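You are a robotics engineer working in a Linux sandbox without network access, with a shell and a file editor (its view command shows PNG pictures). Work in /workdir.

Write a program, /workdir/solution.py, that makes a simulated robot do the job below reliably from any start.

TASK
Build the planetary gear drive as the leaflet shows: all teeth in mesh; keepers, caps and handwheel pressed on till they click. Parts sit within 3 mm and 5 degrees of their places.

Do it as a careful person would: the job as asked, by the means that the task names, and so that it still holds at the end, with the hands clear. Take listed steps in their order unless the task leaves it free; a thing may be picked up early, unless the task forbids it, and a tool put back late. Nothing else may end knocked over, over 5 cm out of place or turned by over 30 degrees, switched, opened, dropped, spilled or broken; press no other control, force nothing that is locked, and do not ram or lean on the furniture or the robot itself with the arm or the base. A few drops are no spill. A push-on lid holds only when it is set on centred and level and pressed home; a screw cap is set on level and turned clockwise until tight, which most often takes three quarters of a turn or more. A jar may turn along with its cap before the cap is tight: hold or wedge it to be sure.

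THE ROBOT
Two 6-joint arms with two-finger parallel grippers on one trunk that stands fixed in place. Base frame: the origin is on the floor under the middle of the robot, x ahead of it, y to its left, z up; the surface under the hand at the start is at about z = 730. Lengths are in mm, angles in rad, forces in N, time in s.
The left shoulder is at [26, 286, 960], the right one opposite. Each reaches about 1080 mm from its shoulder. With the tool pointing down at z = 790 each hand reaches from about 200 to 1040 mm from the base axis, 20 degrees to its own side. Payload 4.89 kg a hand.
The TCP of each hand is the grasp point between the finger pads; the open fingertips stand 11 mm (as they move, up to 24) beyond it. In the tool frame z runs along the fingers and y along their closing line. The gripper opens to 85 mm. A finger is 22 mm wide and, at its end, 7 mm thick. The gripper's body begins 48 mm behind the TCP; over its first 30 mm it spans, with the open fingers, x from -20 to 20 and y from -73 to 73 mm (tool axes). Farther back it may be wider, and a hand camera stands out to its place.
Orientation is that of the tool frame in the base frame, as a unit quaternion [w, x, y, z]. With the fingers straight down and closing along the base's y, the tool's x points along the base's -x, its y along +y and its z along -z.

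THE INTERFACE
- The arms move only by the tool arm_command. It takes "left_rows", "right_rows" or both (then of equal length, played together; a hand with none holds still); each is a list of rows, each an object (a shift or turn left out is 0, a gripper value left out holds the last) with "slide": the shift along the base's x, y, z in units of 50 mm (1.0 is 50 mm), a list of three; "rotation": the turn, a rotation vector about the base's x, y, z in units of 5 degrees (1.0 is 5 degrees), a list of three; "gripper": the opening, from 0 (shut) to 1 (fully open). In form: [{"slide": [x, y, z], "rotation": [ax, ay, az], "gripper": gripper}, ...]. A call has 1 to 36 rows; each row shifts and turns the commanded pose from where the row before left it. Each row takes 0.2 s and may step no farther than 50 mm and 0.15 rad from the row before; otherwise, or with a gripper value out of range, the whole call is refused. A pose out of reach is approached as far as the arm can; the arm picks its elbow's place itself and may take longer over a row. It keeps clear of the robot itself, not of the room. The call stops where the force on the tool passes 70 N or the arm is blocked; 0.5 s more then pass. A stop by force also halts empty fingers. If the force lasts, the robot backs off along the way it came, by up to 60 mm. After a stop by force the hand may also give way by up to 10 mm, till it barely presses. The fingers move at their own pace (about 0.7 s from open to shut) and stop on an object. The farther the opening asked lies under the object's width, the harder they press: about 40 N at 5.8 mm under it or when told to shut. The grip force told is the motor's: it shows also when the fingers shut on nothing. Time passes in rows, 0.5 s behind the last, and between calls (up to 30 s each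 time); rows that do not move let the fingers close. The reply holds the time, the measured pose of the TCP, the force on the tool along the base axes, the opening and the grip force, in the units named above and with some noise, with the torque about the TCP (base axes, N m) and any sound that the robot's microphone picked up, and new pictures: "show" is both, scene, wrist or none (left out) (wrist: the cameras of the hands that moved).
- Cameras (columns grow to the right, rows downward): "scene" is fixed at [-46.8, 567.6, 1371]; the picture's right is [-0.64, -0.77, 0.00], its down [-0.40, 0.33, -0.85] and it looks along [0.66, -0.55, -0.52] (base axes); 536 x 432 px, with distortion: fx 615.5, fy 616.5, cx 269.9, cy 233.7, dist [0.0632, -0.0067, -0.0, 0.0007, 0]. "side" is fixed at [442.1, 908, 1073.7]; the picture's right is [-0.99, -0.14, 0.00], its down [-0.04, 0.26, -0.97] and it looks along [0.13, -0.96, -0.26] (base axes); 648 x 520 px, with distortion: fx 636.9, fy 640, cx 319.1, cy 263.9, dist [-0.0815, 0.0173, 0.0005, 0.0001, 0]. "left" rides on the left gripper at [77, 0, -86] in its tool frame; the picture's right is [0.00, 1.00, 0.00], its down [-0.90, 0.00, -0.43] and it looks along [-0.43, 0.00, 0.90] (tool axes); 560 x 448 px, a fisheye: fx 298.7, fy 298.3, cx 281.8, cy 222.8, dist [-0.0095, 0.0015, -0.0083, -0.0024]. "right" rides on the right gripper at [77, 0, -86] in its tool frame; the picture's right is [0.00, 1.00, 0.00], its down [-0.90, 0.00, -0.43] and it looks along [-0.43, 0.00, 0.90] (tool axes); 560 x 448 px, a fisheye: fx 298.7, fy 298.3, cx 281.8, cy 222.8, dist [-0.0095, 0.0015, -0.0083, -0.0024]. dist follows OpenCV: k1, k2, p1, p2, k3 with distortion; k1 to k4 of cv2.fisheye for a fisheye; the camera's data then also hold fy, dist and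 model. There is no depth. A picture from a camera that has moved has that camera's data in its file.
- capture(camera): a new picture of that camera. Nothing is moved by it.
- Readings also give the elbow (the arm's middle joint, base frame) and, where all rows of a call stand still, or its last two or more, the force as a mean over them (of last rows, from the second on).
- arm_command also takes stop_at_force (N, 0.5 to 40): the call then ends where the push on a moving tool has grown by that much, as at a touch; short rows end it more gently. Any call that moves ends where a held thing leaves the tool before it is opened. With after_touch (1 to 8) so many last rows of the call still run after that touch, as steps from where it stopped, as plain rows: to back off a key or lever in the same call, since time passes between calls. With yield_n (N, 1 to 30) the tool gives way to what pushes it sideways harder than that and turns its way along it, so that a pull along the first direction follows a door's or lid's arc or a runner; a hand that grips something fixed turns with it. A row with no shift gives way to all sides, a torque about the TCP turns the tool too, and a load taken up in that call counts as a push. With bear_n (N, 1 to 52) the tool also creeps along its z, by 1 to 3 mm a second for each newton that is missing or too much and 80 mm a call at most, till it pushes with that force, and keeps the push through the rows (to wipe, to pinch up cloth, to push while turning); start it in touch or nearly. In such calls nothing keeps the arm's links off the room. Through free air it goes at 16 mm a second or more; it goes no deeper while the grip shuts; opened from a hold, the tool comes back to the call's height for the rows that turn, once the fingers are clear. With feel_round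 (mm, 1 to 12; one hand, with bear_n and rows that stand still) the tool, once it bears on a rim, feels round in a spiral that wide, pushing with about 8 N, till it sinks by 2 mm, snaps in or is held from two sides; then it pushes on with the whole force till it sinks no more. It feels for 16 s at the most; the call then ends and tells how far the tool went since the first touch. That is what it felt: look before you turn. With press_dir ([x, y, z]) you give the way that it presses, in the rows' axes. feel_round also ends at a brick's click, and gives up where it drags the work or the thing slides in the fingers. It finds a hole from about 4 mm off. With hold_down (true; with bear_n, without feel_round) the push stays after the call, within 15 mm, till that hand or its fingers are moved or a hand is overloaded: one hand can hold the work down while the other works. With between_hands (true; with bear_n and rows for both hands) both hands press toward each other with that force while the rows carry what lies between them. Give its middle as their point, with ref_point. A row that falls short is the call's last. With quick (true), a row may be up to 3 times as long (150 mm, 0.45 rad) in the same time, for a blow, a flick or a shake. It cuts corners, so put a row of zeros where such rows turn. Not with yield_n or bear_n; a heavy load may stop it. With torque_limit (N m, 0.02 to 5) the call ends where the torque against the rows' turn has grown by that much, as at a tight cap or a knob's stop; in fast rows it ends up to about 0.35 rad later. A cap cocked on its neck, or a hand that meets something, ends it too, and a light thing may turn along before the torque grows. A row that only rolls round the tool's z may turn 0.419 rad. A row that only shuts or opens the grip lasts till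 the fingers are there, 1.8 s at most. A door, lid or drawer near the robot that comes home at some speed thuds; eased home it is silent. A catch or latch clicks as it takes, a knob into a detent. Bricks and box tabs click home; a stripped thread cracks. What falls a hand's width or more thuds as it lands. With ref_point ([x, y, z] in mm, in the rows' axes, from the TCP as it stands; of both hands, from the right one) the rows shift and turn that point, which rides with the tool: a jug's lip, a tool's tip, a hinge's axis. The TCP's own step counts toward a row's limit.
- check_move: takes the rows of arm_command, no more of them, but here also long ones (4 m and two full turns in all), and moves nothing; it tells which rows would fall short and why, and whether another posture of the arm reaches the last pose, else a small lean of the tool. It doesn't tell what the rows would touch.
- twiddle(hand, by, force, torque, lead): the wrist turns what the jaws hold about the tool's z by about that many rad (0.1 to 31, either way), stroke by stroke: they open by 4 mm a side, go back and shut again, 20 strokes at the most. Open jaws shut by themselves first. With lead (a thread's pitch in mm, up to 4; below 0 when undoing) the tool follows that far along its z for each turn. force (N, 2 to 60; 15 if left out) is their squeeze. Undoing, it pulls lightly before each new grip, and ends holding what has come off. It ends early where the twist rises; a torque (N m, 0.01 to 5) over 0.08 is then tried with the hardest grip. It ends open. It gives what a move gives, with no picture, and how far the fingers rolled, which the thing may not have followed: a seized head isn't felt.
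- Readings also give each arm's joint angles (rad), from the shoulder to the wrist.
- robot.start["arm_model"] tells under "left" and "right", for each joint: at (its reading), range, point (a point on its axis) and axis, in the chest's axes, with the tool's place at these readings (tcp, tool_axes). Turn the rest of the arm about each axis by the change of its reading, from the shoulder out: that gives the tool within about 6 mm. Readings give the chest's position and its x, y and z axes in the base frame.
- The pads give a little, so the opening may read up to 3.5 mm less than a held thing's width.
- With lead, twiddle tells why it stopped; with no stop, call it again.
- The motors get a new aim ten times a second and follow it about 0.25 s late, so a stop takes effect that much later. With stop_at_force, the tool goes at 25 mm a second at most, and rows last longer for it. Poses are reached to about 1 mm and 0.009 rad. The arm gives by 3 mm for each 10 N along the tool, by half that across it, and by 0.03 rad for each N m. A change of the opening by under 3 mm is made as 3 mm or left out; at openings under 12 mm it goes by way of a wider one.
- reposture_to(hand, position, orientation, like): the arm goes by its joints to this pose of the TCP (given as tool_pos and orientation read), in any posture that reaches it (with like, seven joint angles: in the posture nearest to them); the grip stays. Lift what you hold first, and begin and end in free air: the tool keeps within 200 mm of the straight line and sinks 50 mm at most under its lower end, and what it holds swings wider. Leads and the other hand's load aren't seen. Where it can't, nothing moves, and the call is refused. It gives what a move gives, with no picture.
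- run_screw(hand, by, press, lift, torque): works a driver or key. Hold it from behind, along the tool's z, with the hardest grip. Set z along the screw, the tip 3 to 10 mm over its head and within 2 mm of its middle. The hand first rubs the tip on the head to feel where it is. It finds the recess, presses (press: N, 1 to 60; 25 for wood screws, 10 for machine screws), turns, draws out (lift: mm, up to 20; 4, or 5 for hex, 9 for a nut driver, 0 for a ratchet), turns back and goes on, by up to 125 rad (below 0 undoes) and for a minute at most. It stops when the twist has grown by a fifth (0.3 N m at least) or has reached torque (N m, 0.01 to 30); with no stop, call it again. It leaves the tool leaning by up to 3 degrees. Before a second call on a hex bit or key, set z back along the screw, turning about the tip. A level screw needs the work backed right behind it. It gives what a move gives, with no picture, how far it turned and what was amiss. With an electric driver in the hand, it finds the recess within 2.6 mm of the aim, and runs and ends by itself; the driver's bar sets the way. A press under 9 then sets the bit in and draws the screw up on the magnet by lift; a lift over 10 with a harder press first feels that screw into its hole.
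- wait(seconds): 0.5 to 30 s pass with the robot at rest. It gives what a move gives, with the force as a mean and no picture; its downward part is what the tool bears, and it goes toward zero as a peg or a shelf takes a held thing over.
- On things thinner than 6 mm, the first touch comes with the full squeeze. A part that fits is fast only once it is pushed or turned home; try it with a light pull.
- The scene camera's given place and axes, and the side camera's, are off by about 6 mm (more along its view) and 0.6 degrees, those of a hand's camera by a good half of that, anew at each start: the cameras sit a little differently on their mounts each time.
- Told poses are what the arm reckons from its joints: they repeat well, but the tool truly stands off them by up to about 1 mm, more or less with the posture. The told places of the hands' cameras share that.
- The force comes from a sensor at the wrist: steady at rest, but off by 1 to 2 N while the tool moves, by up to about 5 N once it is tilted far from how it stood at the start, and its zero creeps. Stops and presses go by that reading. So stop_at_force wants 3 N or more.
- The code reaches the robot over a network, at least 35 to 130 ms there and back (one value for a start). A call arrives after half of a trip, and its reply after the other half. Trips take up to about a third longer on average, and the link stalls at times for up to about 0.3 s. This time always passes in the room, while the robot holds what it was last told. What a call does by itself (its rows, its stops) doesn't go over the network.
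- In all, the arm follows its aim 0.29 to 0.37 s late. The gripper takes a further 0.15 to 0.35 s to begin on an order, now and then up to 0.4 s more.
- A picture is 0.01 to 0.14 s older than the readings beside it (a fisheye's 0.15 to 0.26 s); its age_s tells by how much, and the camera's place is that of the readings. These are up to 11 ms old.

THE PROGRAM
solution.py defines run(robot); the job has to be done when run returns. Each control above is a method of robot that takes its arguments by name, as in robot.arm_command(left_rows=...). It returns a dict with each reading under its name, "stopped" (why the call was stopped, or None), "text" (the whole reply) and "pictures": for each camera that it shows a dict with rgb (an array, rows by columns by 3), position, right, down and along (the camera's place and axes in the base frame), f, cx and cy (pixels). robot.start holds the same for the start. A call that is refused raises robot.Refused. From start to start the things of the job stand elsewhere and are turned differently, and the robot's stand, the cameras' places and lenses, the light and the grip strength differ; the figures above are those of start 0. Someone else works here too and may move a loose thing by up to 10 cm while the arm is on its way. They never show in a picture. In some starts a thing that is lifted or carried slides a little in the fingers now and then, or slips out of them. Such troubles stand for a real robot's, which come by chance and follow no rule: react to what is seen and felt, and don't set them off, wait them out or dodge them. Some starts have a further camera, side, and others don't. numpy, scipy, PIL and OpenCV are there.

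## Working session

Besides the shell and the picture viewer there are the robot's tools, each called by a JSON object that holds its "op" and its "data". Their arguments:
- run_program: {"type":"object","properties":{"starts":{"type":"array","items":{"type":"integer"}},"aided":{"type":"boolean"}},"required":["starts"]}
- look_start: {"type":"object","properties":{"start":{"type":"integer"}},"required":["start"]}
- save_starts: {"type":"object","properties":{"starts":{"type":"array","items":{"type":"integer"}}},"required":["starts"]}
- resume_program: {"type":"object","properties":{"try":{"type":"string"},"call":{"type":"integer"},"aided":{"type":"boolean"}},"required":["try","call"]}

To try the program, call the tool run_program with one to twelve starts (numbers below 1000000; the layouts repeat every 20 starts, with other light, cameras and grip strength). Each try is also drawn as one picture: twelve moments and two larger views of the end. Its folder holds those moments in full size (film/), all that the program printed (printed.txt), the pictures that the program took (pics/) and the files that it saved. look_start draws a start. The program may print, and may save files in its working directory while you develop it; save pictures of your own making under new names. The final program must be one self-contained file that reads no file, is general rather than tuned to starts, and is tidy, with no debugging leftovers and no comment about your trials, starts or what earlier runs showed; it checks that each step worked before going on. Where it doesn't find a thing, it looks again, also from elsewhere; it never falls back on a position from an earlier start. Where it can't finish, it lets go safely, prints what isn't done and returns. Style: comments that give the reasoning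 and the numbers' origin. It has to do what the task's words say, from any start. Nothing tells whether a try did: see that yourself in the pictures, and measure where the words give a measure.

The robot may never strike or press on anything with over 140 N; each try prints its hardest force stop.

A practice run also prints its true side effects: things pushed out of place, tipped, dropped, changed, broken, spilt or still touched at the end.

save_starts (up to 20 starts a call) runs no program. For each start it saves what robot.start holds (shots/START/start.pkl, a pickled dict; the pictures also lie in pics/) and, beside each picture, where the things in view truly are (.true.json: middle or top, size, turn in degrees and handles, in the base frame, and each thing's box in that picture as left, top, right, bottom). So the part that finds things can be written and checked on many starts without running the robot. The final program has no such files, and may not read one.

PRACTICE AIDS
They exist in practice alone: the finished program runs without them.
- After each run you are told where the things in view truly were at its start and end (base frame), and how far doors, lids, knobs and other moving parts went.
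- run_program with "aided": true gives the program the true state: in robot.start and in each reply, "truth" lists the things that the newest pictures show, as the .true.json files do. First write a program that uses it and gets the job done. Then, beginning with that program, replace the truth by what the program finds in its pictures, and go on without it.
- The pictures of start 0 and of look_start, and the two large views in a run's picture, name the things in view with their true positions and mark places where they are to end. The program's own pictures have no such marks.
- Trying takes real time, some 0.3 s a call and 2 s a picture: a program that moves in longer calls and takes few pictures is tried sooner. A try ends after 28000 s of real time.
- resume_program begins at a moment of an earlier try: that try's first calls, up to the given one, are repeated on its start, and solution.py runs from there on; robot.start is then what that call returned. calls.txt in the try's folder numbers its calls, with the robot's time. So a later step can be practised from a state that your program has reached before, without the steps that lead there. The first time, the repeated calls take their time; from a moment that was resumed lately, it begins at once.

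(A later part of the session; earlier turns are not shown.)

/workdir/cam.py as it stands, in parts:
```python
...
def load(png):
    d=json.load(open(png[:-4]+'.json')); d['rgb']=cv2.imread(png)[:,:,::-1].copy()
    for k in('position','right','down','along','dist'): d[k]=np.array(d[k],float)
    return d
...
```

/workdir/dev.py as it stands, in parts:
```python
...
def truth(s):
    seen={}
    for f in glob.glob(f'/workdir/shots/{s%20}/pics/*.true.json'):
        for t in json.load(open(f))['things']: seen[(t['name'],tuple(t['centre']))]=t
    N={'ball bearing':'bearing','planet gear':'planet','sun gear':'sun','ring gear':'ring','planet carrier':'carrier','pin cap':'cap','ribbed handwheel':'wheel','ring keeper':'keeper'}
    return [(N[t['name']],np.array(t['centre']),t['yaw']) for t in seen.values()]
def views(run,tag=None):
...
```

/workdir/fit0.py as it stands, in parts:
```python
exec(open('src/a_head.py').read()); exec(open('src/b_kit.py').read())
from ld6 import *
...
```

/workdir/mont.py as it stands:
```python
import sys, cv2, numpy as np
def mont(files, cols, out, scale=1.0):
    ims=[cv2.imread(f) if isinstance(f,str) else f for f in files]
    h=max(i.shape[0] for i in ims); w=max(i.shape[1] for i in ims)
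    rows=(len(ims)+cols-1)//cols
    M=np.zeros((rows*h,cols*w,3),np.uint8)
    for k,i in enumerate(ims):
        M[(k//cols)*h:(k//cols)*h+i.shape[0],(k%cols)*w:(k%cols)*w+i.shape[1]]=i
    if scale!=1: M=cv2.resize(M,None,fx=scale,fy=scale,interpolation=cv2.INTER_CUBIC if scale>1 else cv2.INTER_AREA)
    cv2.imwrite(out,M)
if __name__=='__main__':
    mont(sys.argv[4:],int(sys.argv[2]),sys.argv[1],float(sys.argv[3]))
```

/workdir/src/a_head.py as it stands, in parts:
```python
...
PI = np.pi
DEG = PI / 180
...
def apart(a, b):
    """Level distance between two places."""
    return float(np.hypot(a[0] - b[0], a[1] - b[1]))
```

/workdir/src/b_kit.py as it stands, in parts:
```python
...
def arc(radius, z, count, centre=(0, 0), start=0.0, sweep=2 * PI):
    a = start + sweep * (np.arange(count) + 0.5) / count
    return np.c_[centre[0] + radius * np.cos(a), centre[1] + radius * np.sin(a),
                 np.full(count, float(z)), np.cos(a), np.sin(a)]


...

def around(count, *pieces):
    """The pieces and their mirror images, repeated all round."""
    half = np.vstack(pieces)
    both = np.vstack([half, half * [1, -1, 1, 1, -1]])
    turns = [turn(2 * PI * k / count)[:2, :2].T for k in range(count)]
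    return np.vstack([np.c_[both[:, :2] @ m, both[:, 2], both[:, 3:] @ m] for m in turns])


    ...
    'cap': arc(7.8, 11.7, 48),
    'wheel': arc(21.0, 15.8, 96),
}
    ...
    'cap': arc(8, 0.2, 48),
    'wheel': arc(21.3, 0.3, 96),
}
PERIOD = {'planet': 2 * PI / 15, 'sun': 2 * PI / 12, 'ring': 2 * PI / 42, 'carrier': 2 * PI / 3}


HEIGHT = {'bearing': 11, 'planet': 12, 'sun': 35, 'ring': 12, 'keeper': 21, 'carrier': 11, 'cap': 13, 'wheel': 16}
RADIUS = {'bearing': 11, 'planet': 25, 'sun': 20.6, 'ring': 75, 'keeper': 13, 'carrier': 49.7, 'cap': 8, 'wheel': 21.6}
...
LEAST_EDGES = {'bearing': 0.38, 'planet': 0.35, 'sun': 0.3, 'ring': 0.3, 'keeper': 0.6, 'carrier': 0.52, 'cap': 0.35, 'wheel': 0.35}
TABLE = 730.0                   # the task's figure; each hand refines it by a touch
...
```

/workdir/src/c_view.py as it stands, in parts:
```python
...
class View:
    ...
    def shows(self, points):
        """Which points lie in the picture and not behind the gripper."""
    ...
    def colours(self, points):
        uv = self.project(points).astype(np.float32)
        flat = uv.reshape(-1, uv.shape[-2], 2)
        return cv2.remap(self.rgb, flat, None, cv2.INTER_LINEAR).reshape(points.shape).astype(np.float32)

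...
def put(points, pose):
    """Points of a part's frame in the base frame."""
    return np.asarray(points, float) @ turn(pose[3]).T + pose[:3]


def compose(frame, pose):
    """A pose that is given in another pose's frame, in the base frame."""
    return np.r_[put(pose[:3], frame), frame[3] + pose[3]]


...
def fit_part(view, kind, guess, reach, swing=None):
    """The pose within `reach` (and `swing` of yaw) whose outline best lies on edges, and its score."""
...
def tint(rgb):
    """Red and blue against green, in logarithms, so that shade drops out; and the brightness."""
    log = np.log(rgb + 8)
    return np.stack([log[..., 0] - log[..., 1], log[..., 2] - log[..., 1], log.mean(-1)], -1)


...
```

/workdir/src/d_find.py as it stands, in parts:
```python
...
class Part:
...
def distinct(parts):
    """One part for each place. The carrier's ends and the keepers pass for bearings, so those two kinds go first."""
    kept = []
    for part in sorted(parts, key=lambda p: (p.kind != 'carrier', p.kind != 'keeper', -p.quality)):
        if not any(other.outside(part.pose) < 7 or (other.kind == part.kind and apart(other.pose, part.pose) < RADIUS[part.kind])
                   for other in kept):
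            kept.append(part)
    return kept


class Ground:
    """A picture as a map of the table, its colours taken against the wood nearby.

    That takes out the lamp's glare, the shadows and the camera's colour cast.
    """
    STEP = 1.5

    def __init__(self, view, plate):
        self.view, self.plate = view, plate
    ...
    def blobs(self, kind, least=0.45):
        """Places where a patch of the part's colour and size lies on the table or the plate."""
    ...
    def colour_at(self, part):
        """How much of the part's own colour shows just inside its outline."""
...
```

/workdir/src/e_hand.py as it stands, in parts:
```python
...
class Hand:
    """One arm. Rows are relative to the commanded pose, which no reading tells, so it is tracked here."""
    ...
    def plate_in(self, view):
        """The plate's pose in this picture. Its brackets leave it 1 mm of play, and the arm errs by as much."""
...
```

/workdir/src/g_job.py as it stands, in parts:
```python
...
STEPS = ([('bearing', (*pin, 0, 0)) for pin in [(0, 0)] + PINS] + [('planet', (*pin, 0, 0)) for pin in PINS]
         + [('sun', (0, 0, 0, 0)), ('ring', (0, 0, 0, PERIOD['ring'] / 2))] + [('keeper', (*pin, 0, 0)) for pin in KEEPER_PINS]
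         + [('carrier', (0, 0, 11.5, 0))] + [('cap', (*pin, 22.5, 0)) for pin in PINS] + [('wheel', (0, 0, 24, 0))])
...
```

```bash
cd /workdir && python3 - <<'EOF'
s=open('src/b_kit.py').read()
s=s.replace('''def around(count''','''def ribbed(radius, z):
    """The handwheel's rim: 24 ribs, 0.9 mm deep."""
    a = 2 * PI * (np.arange(120) + 0.5) / 120
    r = radius + 0.45 * np.cos(24 * a)
    normal = a + np.arctan(24 * 0.45 * np.sin(24 * a) / r)
    return np.c_[r * np.cos(a), r * np.sin(a), np.full(120, float(z)), np.cos(normal), np.sin(normal)]


def around(count''')
s=s.replace("arc(21.0, 15.8, 96)","ribbed(21.2, 15.6)").replace("arc(21.3, 0.3, 96)","ribbed(21.4, 0.3)")
s=s.replace("'carrier': 2 * PI / 3}\n\n\n","'carrier': 2 * PI / 3, 'wheel': 2 * PI / 24}\n")
open('src/b_kit.py','w').write(s)
EOF
cat t_det2.py; ls runs/007_start2; cat > t_kb.py <<'EOF'
from dev import *
rows=[]
for run in sys.argv[1:]:
    s=int(run.split('start')[1]); T=truth(s)
    V=views(run); V=[v for v in V if v.info['tag']=='survey'][:12]+[v for v in V if v.info['tag']=='over'][:4]
    for v in V:
        g=Ground(v,v.info['plate'])
        for kind in ('keeper','bearing'):
            for guess,colour in g.blobs(kind):
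                pose,edges=fit_part(v,kind,guess,3)
                steep=(v.at[2]-TABLE)/np.linalg.norm(v.at-pose[:3])
                if edges>LEAST_EDGES[kind]-.05 and colour*edges*steep>.25:
                    t=min(T,key=lambda t:apart(t[1],pose)); d=apart(t[1],pose)
                    name=t[0] if d<15 or (t[0]=='carrier' and d<60) else 'none'
                    pts=np.vstack([arc(r,HEIGHT[kind]-1,16)[:,:3] for r in (2,5,7.5,10)])
                    L=tint(v.colours(put(pts,pose)))[:,2]
                    rows.append((kind,name,colour,edges,steep,np.std(L),d,s,v.info['n']))
pickle.dump(rows,open('kb.pkl','wb'))
for kind in ('keeper','bearing'):
    for name in ('keeper','bearing','carrier','none'):
        R=np.array([r[2:7] for r in rows if r[:2]==(kind,name)])
        if len(R): print(kind,'on',name,len(R),'colour,edges,steep,std,d: min',R.min(0),'med',np.median(R,0),'max',R.max(0))
EOF
time python3 t_kb.py 011_start{1,2,3,4,5,6} 007_start{8,10,15}
```

```text
from dev import *
ims=[]
for run in sys.argv[1:]:
    s=int(run.split('start')[1]); T=truth(s)
    V=views(run,'survey')[:12]; B=Bench(V[0].info['plate']); t0=time.time()
    for v in V: B.take_in(Ground(v,v.info['plate']))
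    B.find_big_things(); hit=np.zeros(len(T)); fp=[]; q=[]
    for p in B.loose:
        d=[apart(p.pose,t[1]) if t[0]==p.kind else 999 for t in T]; k=np.argmin(d)
        if d[k]<(15 if p.kind=='carrier' else 4): hit[k]+=1; q.append(p.quality)
        else: fp.append((p.kind,(p.pose-B.plate)[:2].round(),round(p.quality,2)))
    print(s,'missed',[T[k][0] for k in range(len(T)) if hit[k]!=1],'minq %.2f'%min(q),'FP',fp,'%.1fs'%(time.time()-t0))
    ims.append(np.dstack([B.rise*.9,B.near_big*80,255*B.wood/np.maximum(B.looks,1)]).astype(np.uint8)[::-1,::-1])
mont(ims,4,'v/a.png')
calls.txt
film
film.png
pics
printed.txt
solution.py
trace.txt
views.pkl
keeper on keeper 94 colour,edges,steep,std,d: min [0.64 0.59 0.64 0.   0.1 ] med [1.   0.73 0.84 0.01 0.83] max [1.   0.82 1.   1.72 2.35]
keeper on bearing 1 colour,edges,steep,std,d: min [0.59 0.61 0.84 1.25 7.78] med [0.59 0.61 0.84 1.25 7.78] max [0.59 0.61 0.84 1.25 7.78]
keeper on carrier 1 colour,edges,steep,std,d: min [ 0.71  0.56  0.82  0.59 43.39] med [ 0.71  0.56  0.82  0.59 43.39] max [ 0.71  0.56  0.82  0.59 43.39]
bearing on keeper 3 colour,edges,steep,std,d: min [0.91 0.34 0.78 0.2  2.36] med [0.93 0.37 0.82 0.99 4.99] max [ 0.95  0.39  0.95  1.03 13.27]
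bearing on bearing 183 colour,edges,steep,std,d: min [0.68 0.38 0.67 0.24 0.06] med [1.   0.65 0.88 0.51 0.77] max [1.   0.89 1.   1.32 2.88]
bearing on carrier 118 colour,edges,steep,std,d: min [ 0.66  0.42  0.64  0.28 28.71] med [ 0.83  0.53  0.82  0.58 45.74] max [ 0.98  0.72  0.99  0.98 47.46]
bearing on none 8 colour,edges,steep,std,d: min [ 0.69  0.43  0.78  0.38 45.05] med [  0.79   0.47   0.83   0.56 100.38] max [  1.     0.6    0.99   0.7  199.45]
real	1m9.111s
user	1m8.010s
sys	0m1.967s
```

```bash
cd /workdir && for s in 1 2 4 6; do echo == $s; grep -E "^# (seat|pressed|aim)|bear_n" runs/011_start$s/trace.txt | awk '/^# aim/{printf "\n"; next} /seat gap/{printf "%s F%s,%s,%s | ",$4,$5,$6,$7$8; next} /bear_n/{printf "FEEL | "; next} {printf "%s | ",$0}' | tr -d '[]' | cut -c1-330; done; grep -h bear_n runs/011_start{1,2,4,6}/trace.txt | cut -c1-420 | head -20
```

```text
== 1

0.69 F0.3,0.2,1.3 | # seated bearing -0.13  0.31  0.69 | 
30.11 F,0.6,-0.31.5 | 0.31 F0.1,0.3,1.5 | # seated bearing -0.44  0.16  0.31 | 
29.9 F,0.5,-0.60.2 | 0.7 F-1.1,-0.4,2.1 | # seated bearing -0.33  0.71  0.7  | 
30.18 F-0.1,0.3,0.7 | 0.48 F0.1,0.,1.2 | # seated bearing -0.14  0.03  0.48 | 
-0.19 F-0.4,0.7,1.3 | # seated planet  0.44  0.23 -0.19 | 
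9.59 F,0.2,0.7-0.2 | -0.11 F-0.4,0.,0.9 | # seated planet  0.1  -0.03 -0.11 | 
0.06 F0.,0.1,0. | # seated planet -0.34 -0.33  0.06 | 
-0.19 F,0.,-0.70.7 | # seated sun  0.15  0.15 -0.19 | 
-0.37 F0.2,0.,0.9 | # seated ring  0.62 -0.14 -0.37 | 
9.56 F,0.,-0.10.8 | 9.56 F-0.3,-0.1,1.8 | FEEL | 0.76 F0.3,0.4,2.6 | # seated keeper -0.54  0.61  0.76 | 
2.11 F,0.,-0.22. | 2.11 F-0.2,-0.4,1.8 | # seated keeper 0.02 0.35 2.11 | # pressed keeper 20 -0.08  0.45  0.81 True | 
1.5 F-0.2,-0.8,2.1 | 1.6 F,0.3,-0.11.2 | # seated carrier -0.24  0.53  1.6  | 
0.74 F-1.5,-0.2,-0.8 | # seated cap -0.21 -0.61  0.74 | 
0.63 F0.,0.5,1.8 | # seated cap  0.27 -0.11  0.63 | # pressed cap 20  0.37 -0.11 -2.07 True | 
1.6 F0.4,0.3,1.5 | 0.6 F-0.9,0.1,-1.3 | # seated cap -0.5  -0.23  0.6  | 
9.55 F0.1,0.,1. | 8.25 F0.2,0.,0.4 | 4.25 F0.1,0.3,1.3 | 4.25 F,0.2,-0.21.8 | FEEL | 1.35 F,3.,-1.51.9 | # seated wheel -3.59  0.05  1.35 | # pressed wheel 20 -3.59  0.05 -4.85 True | 
== 2

9.15 F0.5,0.,0. | 0.85 F,0.4,-0.10.3 | # seated bearing -0.22 -0.11  0.85 | 
30.21 F,0.4,0.1-0.7 | 0.81 F0.1,0.1,0.9 | # seated bearing -0.28 -0.03  0.81 | 
0.57 F0.8,0.,1.1 | # seated bearing 0.97 0.44 0.57 | 
30.83 F-0.1,-0.6,1.3 | 30.63 F-0.4,-0.7,1.5 | FEEL | -0.87 F,0.,-0.31. | # seated bearing  0.53  0.21 -0.87 | 
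0.86 F,0.8,-0.20.8 | # seated planet  0.21 -0.5   0.86 | 
0.57 F,1.2,-0.31.9 | # seated planet  1.07 -0.23  0.57 | 
11.33 F,0.6,-0.10.4 | 10.73 F1.1,0.,0.6 | FEEL | 0.33 F,0.9,-0.22.1 | # seated planet 1.62 0.86 0.33 | 
0.51 F,1.,-0.91.7 | # seated sun 1.21 0.35 0.51 | 
3.84 F-0.3,-1.,1.4 | 0.74 F,1.1,-0.32.2 | # seated ring  0.16 -0.04  0.74 | 
9.69 F,0.2,-0.70.5 | 2.49 F,0.2,-0.32.2 | 2.59 F,0.5,-0.11.8 | # seated keeper 0.04 0.07 2.59 | # pressed keeper 20 -0.06  0.17  1.19 True | 
9.42 F,0.,-0.20.4 | 2.22 F,0.1,-0.61.1 | 2.22 F-0.3,-0.4,2.1 | # seated keeper  0.25 -0.34  2.22 | # pressed keeper 20  0.15 -0.04  0.72 True | 
20.3 F,0.6,-0.61.2 | 20.2 F,0.1,-0.61.8 | FEEL | -0.5 F,1.6,-0.40.4 | # seated carrier  1.09  0.6  -0.5  | 
0.63 F-0.2,0.4,-2.1 | # seated cap -0.45 -0.01  0.63 | 
0.52 F-0.3,-0.6,-0.7 | # seated cap -0.36 -0.04  0.52 | 
0.67 F-0.2,-1.1,-2. | # seated cap -0.11 -0.08  0.67 | 
10.18 F,0.4,-0.20.6 | 10.08 F-0.3,-0.3,0.7 | FEEL | 2.38 F-0.3,0.,1.7 | 2.38 F-0.2,-0.2,2. | # seated wheel 0.06 0.45 2.38 | # pressed wheel 20  1.26  0.45 -3.82 True | 
== 4

0.88 F-0.8,0.,1.2 | # seated bearing -0.17 -0.44  0.88 | 
30.68 F-0.6,-0.4,0.3 | 30.18 F-0.5,0.4,0.7 | FEEL | -0.42 F-0.1,0.2,0.9 | # seated bearing -0.35  0.37 -0.42 | 
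30.38 F-0.2,0.,-0.8 | 0.48 F-0.4,-0.1,0.6 | # seated bearing -0.58  0.39  0.48 | 
30.78 F-0.8,-0.1,0.1 | 29.98 F-0.6,0.2,0.3 | 29.88 F-0.5,-0.5,-0.6 | FEEL | -0.52 F-0.2,-0.5,0.8 | # seated bearing -1.38  0.26 -0.52 | 
9.27 F,0.4,-0.5-0.8 | -0.13 F,0.6,-1.2-0.3 | # seated planet  0.34 -0.17 -0.13 | 
-0.49 F-0.4,-0.8,-0.1 | # seated planet -0.2   0.03 -0.49 | 
-0.31 F,0.1,-1.1-0.3 | # seated planet -0.16 -0.33 -0.31 | 
-0.71 F,0.3,-1.40.3 | # seated sun  0.21 -0.04 -0.71 | 
-0.23 F,0.4,-0.70.3 | # seated ring  0.55  0.03 -0.23 | 
9.36 F-0.7,-0.2,0.2 | 9.26 F-0.9,-0.3,0.5 | FEEL | 0.56 F-0.2,-0.5,0.9 | # seated keeper -0.88  0.08  0.56 | 
8.36 F-0.6,-0.4,0.1 | 8.46 F,0.3,-0.4-0.4 | FEEL | 1.56 F0.5,0.,0.6 | 1.66 F-0.4,0.,1.2 | # seated keeper -2.25 -0.52  1.66 | # pressed keeper 20 -2.15 -0.52  0.46 True | 
0.34 F0.,0.1,0.7 | # seated carrier -0.09 -0.17  0.34 | 
0.34 F-1.,-0.3,-1.4 | # seated cap -0.28 -0.21  0.34 | 
0.55 F-0.3,0.2,-0.9 | # seated cap -0.73 -0.01  0.55 | 
1.39 F0.2,0.,0.8 | # seated cap  0.09 -0.26  1.39 | # pressed cap 20  0.49  0.14 -3.11 True | 
9.66 F-0.3,-0.2,0. | 9.56 F-0.3,0.,-0.2 | FEEL | 1.56 F-0.6,-0.4,1.3 | 1.66 F-0.7,-0.3,1.2 | # seated wheel 0.16 0.12 1.66 | # pressed wheel 20  0.46  0.12 -3.74 True | 
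== 6

0.69 F,0.3,-0.20.2 | # seated bearing -0.38  0.19  0.69 | 
31.12 F-0.2,0.,0.4 | 30.82 F0.,0.1,0.1 | FEEL | -0.08 F,0.,-0.30.9 | # seated bearing  0.02  0.34 -0.08 | 
30.38 F,0.1,-0.2-0.8 | 1.08 F,0.5,-0.50.8 | # seated bearing -0.81  0.    1.08 | 
30.02 F,0.3,-0.20.6 | 29.72 F,0.4,-0.50. | FEEL | -0.68 F,0.3,-0.40. | # seated bearing -0.56  0.3  -0.68 | 
9.13 F-0.1,0.2,1. | -0.27 F0.1,0.3,1.3 | # seated planet  0.37  0.28 -0.27 | 
-0.48 F0.,0.1,1.1 | # seated planet -0.12  0.42 -0.48 | 
-0.41 F,0.,-0.11.1 | # seated planet -0.21  0.02 -0.41 | 
9.95 F,0.2,-0.4-0.8 | 1.05 F0.3,0.3,0.8 | # seated sun 0.06 0.19 1.05 | 
-0.17 F0.,0.1,1.8 | # seated ring  0.43 -0.37 -0.17 | 
1.0 F-0.2,0.1,2. | # seated keeper -0.34  0.14  1.   | # pressed keeper 20 -0.34  0.54 -0.2  True | 
7.95 F,0.2,-0.10.2 | 8.05 F-0.4,-0.2,0.3 | FEEL | -2.05 F,0.3,-0.10.1 | # seated keeper -1.01  3.13 -2.05 | 
4.96 F-0.1,-0.3,-2.5 | 4.26 F,0.5,0.-2.8 | 4.06 F-0.7,-0.1,-1.7 | FEEL | -3.04 F-0.2,0.6,-2.3 | # seated keeper -0.52  1.15 -3.04 | # pressed keeper 20 -0.32  1.25 -3.14 False | # pressed keeper 32 -0.32  1.55 -3.04 False | 
228 t407 r n5 {'bear_n': 12, 'feel_round': 2.5} pos[576.2   93.5  775.66] yaw-0 F[-0.8, -0.2, 1.6] M[0.07, -0.02, 0.0] w25.9 g28 the right tool went since the first touch: [-0.7, 0.0, -8.8] | heard: snap | stopped in row 5 (right hand): it sank and bears again, or is held from two sides; the commanded pose is now the measured one
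366 t666 r n5 {'bear_n': 12, 'feel_round': 2.5} pos[573.3   10.2  788.06] yaw0 F[3.1, -2.3, 8.7] M[0.0, 0.07, -0.01] w44.0 g23 the right tool went since the first touch: [-3.6, -0.6, -2.8]
130 t246 r n5 {'bear_n': 12, 'feel_round': 2.5} pos[604.8  -24.7  763.34] yaw10 F[-0.4, -0.4, 1.7] M[0.04, -0.01, 0.01] w21.9 g23 the right tool went since the first touch: [0.2, 0.0, -31.5] | stopped in row 5 (right hand): it sank and bears again, or is held from two sides; the commanded pose is now the measured one
184 t337 l n5 {'bear_n': 12, 'feel_round': 2.5} pos[603.8  -24.2  761.39] yaw31 F[0.7, -0.3, 2.5] M[0.06, 0.12, 0.02] w49.6 g20 the left tool went since the first touch: [0.7, 0.8, -9.5] | stopped in row 5 (left hand): it sank and bears again, or is held from two sides; the commanded pose is now the measured one
278 t502 l n5 {'bear_n': 12, 'feel_round': 2.5} pos[615.3   24.7  768.99] yaw31 F[1.1, -0.2, 1.5] M[0.05, 0.15, 0.03] w64.8 g23 the left tool went since the first touch: [0.3, 1.5, -20.5] | stopped in row 5 (left hand): it sank and bears again, or is held from two sides; the commanded pose is now the measured one
348 t619 r n5 {'bear_n': 12, 'feel_round': 2.5} pos[626.2   10.4  788.84] yaw-0 F[-0.4, -0.3, 2.4] M[0.02, 0.02, -0.03] w43.5 g20 the right tool went since the first touch: [-0.1, 0.1, -7.7] | stopped in row 5 (right hand): it sank and bears again, or is held from two sides; the commanded pose is now the measured one
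94 t182 r n5 {'bear_n': 12, 'feel_round': 2.5} pos[616.8   10.2  763.89] yaw-0 F[-0.5, -0.3, 1.5] M[0.01, -0.03, -0.01] w21.6 g26 the right tool went since the first touch: [-0.2, 0.0, -30.5] | stopped in row 5 (right hand): it sank and bears again, or is held from two sides; the commanded pose is now the measured one
133 t254 r n5 {'bear_n': 12, 'feel_round': 2.5} pos[556.   -24.8  762.49] yaw10 F[-0.3, -0.5, 1.9] M[0.06, -0.07, -0.01] w22.0 g21 the right tool went since the first touch: [-0.5, -0.1, -22.8] | stopped in row 5 (right hand): it sank and bears again, or is held from two sides; the commanded pose is now the measured one
237 t447 r n5 {'bear_n': 12, 'feel_round': 2.5} pos[576.5   93.2  775.29] yaw0 F[-0.9, -0.8, 0.8] M[0.1, -0.06, -0.02] w26.0 g21 the right tool went since the first touch: [-1.2, -0.1, -8.6] | heard: snap | stopped in row 5 (right hand): it sank and bears again, or is held from two sides; the commanded pose is now the measured one
258 t487 r n5 {'bear_n': 12, 'feel_round': 2.5} pos[574.8  -74.1  777.59] yaw-0 F[0.8, 0.5, 1.4] M[0.04, 0.02, 0.0] w26.0 g26 the right tool went since the first touch: [-2.4, -1.4, 0.4] | stopped in row 5 (right hand): it sank and bears again, or is held from two sides; the commanded pose is now the measured one
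346 t648 r n5 {'bear_n': 12, 'feel_round': 2.5} pos[577.5   10.2  788.09] yaw-0 F[-0.5, -0.5, 0.9] M[0.07, -0.09, 0.0] w43.6 g22 the right tool went since the first touch: [-0.3, -0.4, -7.7] | stopped in row 5 (right hand): it sank and bears again, or is held from two sides; the commanded pose is now the measured one
94 t178 r n5 {'bear_n': 12, 'feel_round': 2.5} pos[665.8   10.8  762.83] yaw0 F[0.3, -0.8, 1.0] M[0.07, 0.11, 0.01] w21.6 g24 the right tool went since the first touch: [0.2, -0.1, -30.6] | stopped in row 5 (right hand): it sank and bears again, or is held from two sides; the commanded pose is now the measured one
132 t249 r n5 {'bear_n': 12, 'feel_round': 2.5} pos[605.2  -24.7  763.33] yaw10 F[0.1, -0.4, 1.2] M[0.08, 0.02, 0.02] w22.0 g24 the right tool went since the first touch: [-1.0, -0.2, -30.2] | stopped in row 5 (right hand): it sank and bears again, or is held from two sides; the commanded pose is now the measured one
256 t478 r n5 {'bear_n': 12, 'feel_round': 2.5} pos[625.3  -72.9  775.23] yaw-0 F[0.5, 0.2, 1.5] M[0.0, 0.02, -0.01] w26.0 g24 the right tool went since the first touch: [-0.8, 2.9, -10.2] | heard: snap | stopped in row 5 (right hand): it sank and bears again, or is held from two sides; the commanded pose is now the measured one
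336 t629 r n5 {'bear_n': 12, 'feel_round': 2.5} pos[626.4  -73.2  774.43] yaw0 F[0.6, -0.9, -1.1] M[0.08, 0.0, -0.02] w26.0 g24 the right tool went since the first touch: [-0.1, 0.7, -6.9] | stopped in row 5 (right hand): it sank and bears again, or is held from two sides; the commanded pose is now the measured one
```

```bash
cd /workdir && python3 - <<'EOF'
s=open('src/d_find.py').read()
s=s.replace('''    """One part for each place. The carrier's ends and the keepers pass for bearings, so those two kinds go first."""
    kept = []
    for part in sorted(parts, key=lambda p: (p.kind != 'carrier', p.kind != 'keeper', -p.quality)):
''','''    """One part for each place. The carrier's ends pass for bearings, so it goes first."""
    kept = []
    for part in sorted(parts, key=lambda p: (p.kind != 'carrier', -p.quality)):
''')
s=s.replace('''class Ground:''','''def mottle(view, part):
    """How much the brightness varies over the middle of a part's top: a keeper's is plain, a bearing's is not."""
    points = put(np.vstack([arc(radius, HEIGHT[part.kind], 16)[:, :3] for radius in (2, 5, 7.5, 10)]), part.pose)
    light = tint(view.colours(points))[view.shows(points), 2]
    return float(np.subtract(*np.percentile(light, [85, 15]))) if len(light) else 0.0


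class Ground:''')
open('src/d_find.py','w').write(s)
s=open('t_kb.py').read()
s=s.replace("np.std(L)","mottle(v,Part(kind,pose))")
open('t_kb.py','w').write(s)
EOF
python3 t_kb.py 011_start{1,2,3,4,5,6} 007_start{8,10,15}; python3 -c "
import pickle,numpy as np
R=pickle.load(open('/workdir/kb.pkl','rb'))
print(np.sort([r[5] for r in R if r[:2]==('keeper','keeper')]).round(2)[-12:]);print(np.sort([r[5] for r in R if r[:2]==('bearing','bearing')]).round(2)[:12]);print([np.round(r[2:],2) for r in R if r[:2]==('bearing','keeper')])"
```

```text
keeper on keeper 94 colour,edges,steep,std,d: min [0.64 0.59 0.64 0.   0.1 ] med [1.   0.73 0.84 0.01 0.83] max [1.   0.82 1.   0.06 2.35]
keeper on bearing 1 colour,edges,steep,std,d: min [0.59 0.61 0.84 0.95 7.78] med [0.59 0.61 0.84 0.95 7.78] max [0.59 0.61 0.84 0.95 7.78]
keeper on carrier 1 colour,edges,steep,std,d: min [ 0.71  0.56  0.82  1.24 43.39] med [ 0.71  0.56  0.82  1.24 43.39] max [ 0.71  0.56  0.82  1.24 43.39]
bearing on keeper 3 colour,edges,steep,std,d: min [0.91 0.34 0.78 0.12 2.36] med [0.93 0.37 0.82 0.45 4.99] max [ 0.95  0.39  0.95  0.51 13.27]
bearing on bearing 183 colour,edges,steep,std,d: min [0.68 0.38 0.67 0.56 0.06] med [1.   0.65 0.88 1.14 0.77] max [1.   0.89 1.   2.2  2.88]
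bearing on carrier 118 colour,edges,steep,std,d: min [ 0.66  0.42  0.64  0.27 28.71] med [ 0.83  0.53  0.82  1.3  45.74] max [ 0.98  0.72  0.99  2.3  47.46]
bearing on none 8 colour,edges,steep,std,d: min [ 0.69  0.43  0.78  0.85 45.05] med [  0.79   0.47   0.83   1.26 100.38] max [  1.     0.6    0.99   1.64 199.45]
[0.02 0.02 0.02 0.02 0.02 0.03 0.04 0.04 0.04 0.05 0.05 0.06]
[0.56 0.58 0.58 0.58 0.59 0.63 0.67 0.69 0.69 0.7  0.71 0.71]
[array([ 0.93,  0.39,  0.95,  0.45,  4.99,  1.  , 36.  ]), array([ 0.95,  0.34,  0.82,  0.51,  2.36,  2.  , 41.  ]), array([ 0.91,  0.37,  0.78,  0.12, 13.27,  6.  , 20.  ])]
```

```bash
cd /workdir && cat > t_sits.py <<'EOF'
from dev import *
import re
# scores of the place with the part there ('after') and without it (previous 'after', and 'held')
for s in (1,2,4):
    run=f'011_start{s}'; V=views(run); cal={}
    for v in V:
        if v.info['tag']=='survey' and v.info['side'] not in cal: cal[v.info['side']]=v.info['plate']
    A=[v for v in V if v.info['tag']=='after'][:16]
    for k,(kind,pose) in enumerate(STEPS):
        out=[]
        for v in (A[k],A[k-1] if k else None,A[k-2] if k>1 else None):
            if v is None: continue
            h=Hand.__new__(Hand); h.plate=cal[v.info['side']]; h.edge_bias=0
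            goal=compose(h.plate_in(v),np.array(pose,float))
            seen,e=fit_part(v,kind,goal,4,min(8*DEG,PERIOD.get(kind,0)/2) if kind!='wheel' else None)
            c=Ground(v,h.plate).colour_at(Part(kind,seen))
            out.append('d%.1f a%5.1f e%.2f c%.2f m%.2f'%(apart(seen,goal),np.degrees(seen[3]-goal[3]),e,c,mottle(v,Part(kind,seen))))
        print('%-8s'%kind,' | '.join(out))
EOF
python3 t_sits.py
```

```text
bearing  d0.3 a  0.0 e0.61 c1.00 m1.28
bearing  d0.1 a  0.0 e0.50 c1.00 m1.41 | d7.4 a  0.0 e0.09 c1.00 m0.45
bearing  d0.2 a  0.0 e0.49 c1.00 m1.36 | d0.8 a  0.0 e0.16 c1.00 m1.32 | d3.5 a  0.0 e0.14 c1.00 m0.87
bearing  d0.2 a  0.0 e0.46 c1.00 m1.13 | d4.9 a  0.0 e0.07 c1.00 m0.15 | d4.5 a  0.0 e0.19 c1.00 m1.03
planet   d0.6 a -0.2 e0.55 c0.72 m0.84 | d3.3 a  4.1 e0.20 c0.00 m0.57 | d3.3 a  0.7 e0.19 c0.00 m1.03
planet   d0.6 a  0.5 e0.55 c0.76 m1.10 | d0.4 a  6.8 e0.27 c0.00 m2.12 | d0.4 a  9.2 e0.21 c0.00 m0.78
planet   d0.2 a  0.9 e0.53 c0.69 m0.93 | d0.0 a  0.0 e0.00 c0.00 m0.00 | d0.1 a  3.1 e0.28 c0.00 m1.69
sun      d0.4 a  0.4 e0.43 c0.71 m0.38 | d4.2 a -5.5 e0.25 c0.00 m1.72 | d4.2 a -8.3 e0.21 c0.00 m1.27
ring     d0.7 a  0.3 e0.70 c0.96 m0.50 | d3.6 a  3.9 e0.11 c0.00 m0.59 | d1.7 a -1.7 e0.12 c0.00 m1.33
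keeper   d0.5 a  0.0 e0.77 c0.37 m0.25 | d0.0 a  0.0 e0.00 c0.00 m0.00 | d4.0 a  0.0 e0.12 c0.00 m1.07
keeper   d0.3 a  0.0 e0.80 c0.99 m0.21 | d4.6 a  0.0 e0.22 c0.00 m0.15 | d5.9 a  0.0 e0.12 c0.00 m0.40
carrier  d0.2 a -0.1 e0.59 c0.59 m0.53 | d5.8 a  0.1 e0.40 c0.15 m0.85 | d6.5 a -0.0 e0.29 c0.01 m0.25
cap      d0.1 a  0.0 e0.57 c0.98 m0.31 | d3.7 a  0.0 e0.38 c0.00 m0.68 | d0.0 a  0.0 e0.00 c0.00 m0.00
cap      d0.4 a  0.0 e0.42 c0.98 m0.32 | d6.2 a  0.0 e0.50 c0.00 m0.34 | d5.3 a  0.0 e0.57 c0.00 m0.51
cap      d0.1 a  0.0 e0.54 c1.00 m0.49 | d2.4 a  0.0 e0.42 c0.00 m0.53 | d5.0 a  0.0 e0.47 c0.00 m0.50
wheel    d1.1 a  3.4 e0.44 c0.93 m0.13 | d0.0 a  0.0 e0.00 c0.00 m0.00 | d0.0 a  0.0 e0.00 c0.00 m0.00
bearing  d0.4 a  0.0 e0.62 c1.00 m1.37
bearing  d0.3 a  0.0 e0.49 c1.00 m1.38 | d7.0 a  0.0 e0.08 c1.00 m0.46
bearing  d0.9 a  0.0 e0.47 c1.00 m1.39 | d3.9 a  0.0 e0.16 c1.00 m1.27 | d3.7 a  0.0 e0.12 c1.00 m0.80
bearing  d0.5 a  0.0 e0.50 c1.00 m1.20 | d0.0 a  0.0 e0.00 c1.00 m0.23 | d5.4 a  0.0 e0.15 c1.00 m0.99
planet   d0.2 a  0.0 e0.58 c0.76 m1.11 | d1.1 a-12.3 e0.19 c0.00 m1.26 | d3.2 a -8.9 e0.19 c0.00 m0.82
planet   d0.9 a  0.8 e0.54 c0.77 m1.22 | d0.4 a  9.0 e0.28 c0.00 m1.72 | d0.4 a  9.9 e0.19 c0.00 m0.96
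planet   d0.7 a  0.8 e0.56 c0.73 m1.10 | d0.0 a  0.0 e0.00 c0.00 m0.00 | d0.3 a -0.7 e0.23 c0.00 m1.61
sun      d0.9 a  0.7 e0.42 c0.70 m0.44 | d3.4 a  4.2 e0.20 c0.00 m1.32 | d3.1 a -5.3 e0.18 c0.00 m1.24
ring     d1.3 a  0.5 e0.63 c0.97 m0.42 | d6.9 a -3.7 e0.12 c0.00 m0.44 | d7.6 a  0.2 e0.12 c0.00 m1.52
keeper   d0.4 a  0.0 e0.76 c0.53 m0.16 | d4.0 a  0.0 e0.12 c0.00 m0.35 | d3.1 a  0.0 e0.12 c0.00 m1.01
keeper   d0.3 a  0.0 e0.81 c0.99 m0.09 | d4.6 a  0.0 e0.22 c0.00 m0.19 | d0.0 a  0.0 e0.00 c0.00 m0.00
carrier  d1.0 a  0.1 e0.52 c0.39 m0.70 | d6.6 a  0.4 e0.39 c0.12 m0.67 | d7.0 a -0.6 e0.26 c0.02 m0.23
cap      d0.3 a  0.0 e0.56 c1.00 m0.25 | d2.7 a  0.0 e0.38 c0.00 m0.73 | d0.0 a  0.0 e0.00 c0.00 m0.00
cap      d0.4 a  0.0 e0.51 c0.99 m0.27 | d6.1 a  0.0 e0.49 c0.00 m0.71 | d6.6 a  0.0 e0.38 c0.00 m0.61
cap      d0.2 a  0.0 e0.51 c1.00 m0.46 | d7.0 a  0.0 e0.38 c0.00 m0.59 | d2.9 a  0.0 e0.40 c0.00 m0.70
wheel    d0.6 a -6.5 e0.43 c0.93 m0.18 | d0.0 a  0.0 e0.00 c0.00 m0.00 | d0.0 a  0.0 e0.00 c0.00 m0.00
bearing  d0.2 a  0.0 e0.63 c1.00 m1.28
bearing  d0.6 a  0.0 e0.48 c1.00 m1.22 | d5.0 a  0.0 e0.07 c1.00 m0.41
bearing  d0.3 a  0.0 e0.48 c1.00 m1.27 | d3.9 a  0.0 e0.15 c1.00 m1.33 | d4.1 a  0.0 e0.10 c1.00 m0.82
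bearing  d0.6 a  0.0 e0.49 c1.00 m1.28 | d3.5 a  0.0 e0.05 c1.00 m0.30 | d5.7 a  0.0 e0.14 c1.00 m0.99
planet   d0.4 a -0.7 e0.54 c0.72 m1.12 | d1.3 a -5.4 e0.21 c0.00 m1.20 | d3.1 a -6.3 e0.19 c0.00 m0.04
planet   d0.8 a  1.4 e0.57 c0.77 m0.85 | d0.2 a -3.0 e0.23 c0.00 m2.18 | d0.7 a  4.6 e0.20 c0.00 m1.00
planet   d0.6 a  1.3 e0.57 c0.72 m1.13 | d1.6 a-12.1 e0.12 c0.00 m0.16 | d0.4 a  4.3 e0.24 c0.00 m1.58
sun      d0.2 a  0.0 e0.45 c0.72 m0.46 | d4.6 a -4.6 e0.19 c0.00 m1.02 | d3.4 a  6.0 e0.24 c0.00 m1.37
ring     d0.6 a -0.1 e0.63 c0.97 m0.30 | d3.9 a -3.5 e0.12 c0.00 m0.55 | d6.5 a  4.5 e0.11 c0.00 m1.52
keeper   d0.3 a  0.0 e0.76 c0.69 m0.16 | d4.9 a  0.0 e0.12 c0.00 m0.94 | d4.4 a  0.0 e0.09 c0.02 m1.05
keeper   d0.3 a  0.0 e0.80 c1.00 m0.07 | d4.3 a  0.0 e0.21 c0.00 m0.16 | d0.0 a  0.0 e0.00 c0.00 m0.00
carrier  d0.1 a  0.1 e0.55 c0.73 m0.76 | d6.6 a -1.3 e0.38 c0.13 m0.66 | d6.5 a  0.3 e0.26 c0.02 m0.16
cap      d0.2 a  0.0 e0.55 c1.00 m0.37 | d3.5 a  0.0 e0.38 c0.00 m0.78 | d0.0 a  0.0 e0.00 c0.00 m0.00
cap      d0.2 a  0.0 e0.54 c0.98 m0.34 | d4.9 a  0.0 e0.55 c0.00 m0.47 | d5.2 a  0.0 e0.54 c0.00 m0.56
cap      d0.3 a  0.0 e0.54 c1.00 m0.54 | d7.0 a  0.0 e0.38 c0.00 m0.55 | d3.3 a  0.0 e0.42 c0.00 m0.66
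wheel    d0.5 a -7.3 e0.46 c0.92 m0.14 | d0.0 a  0.0 e0.00 c0.00 m0.00 | d0.0 a  0.0 e0.00 c0.00 m0.00
```

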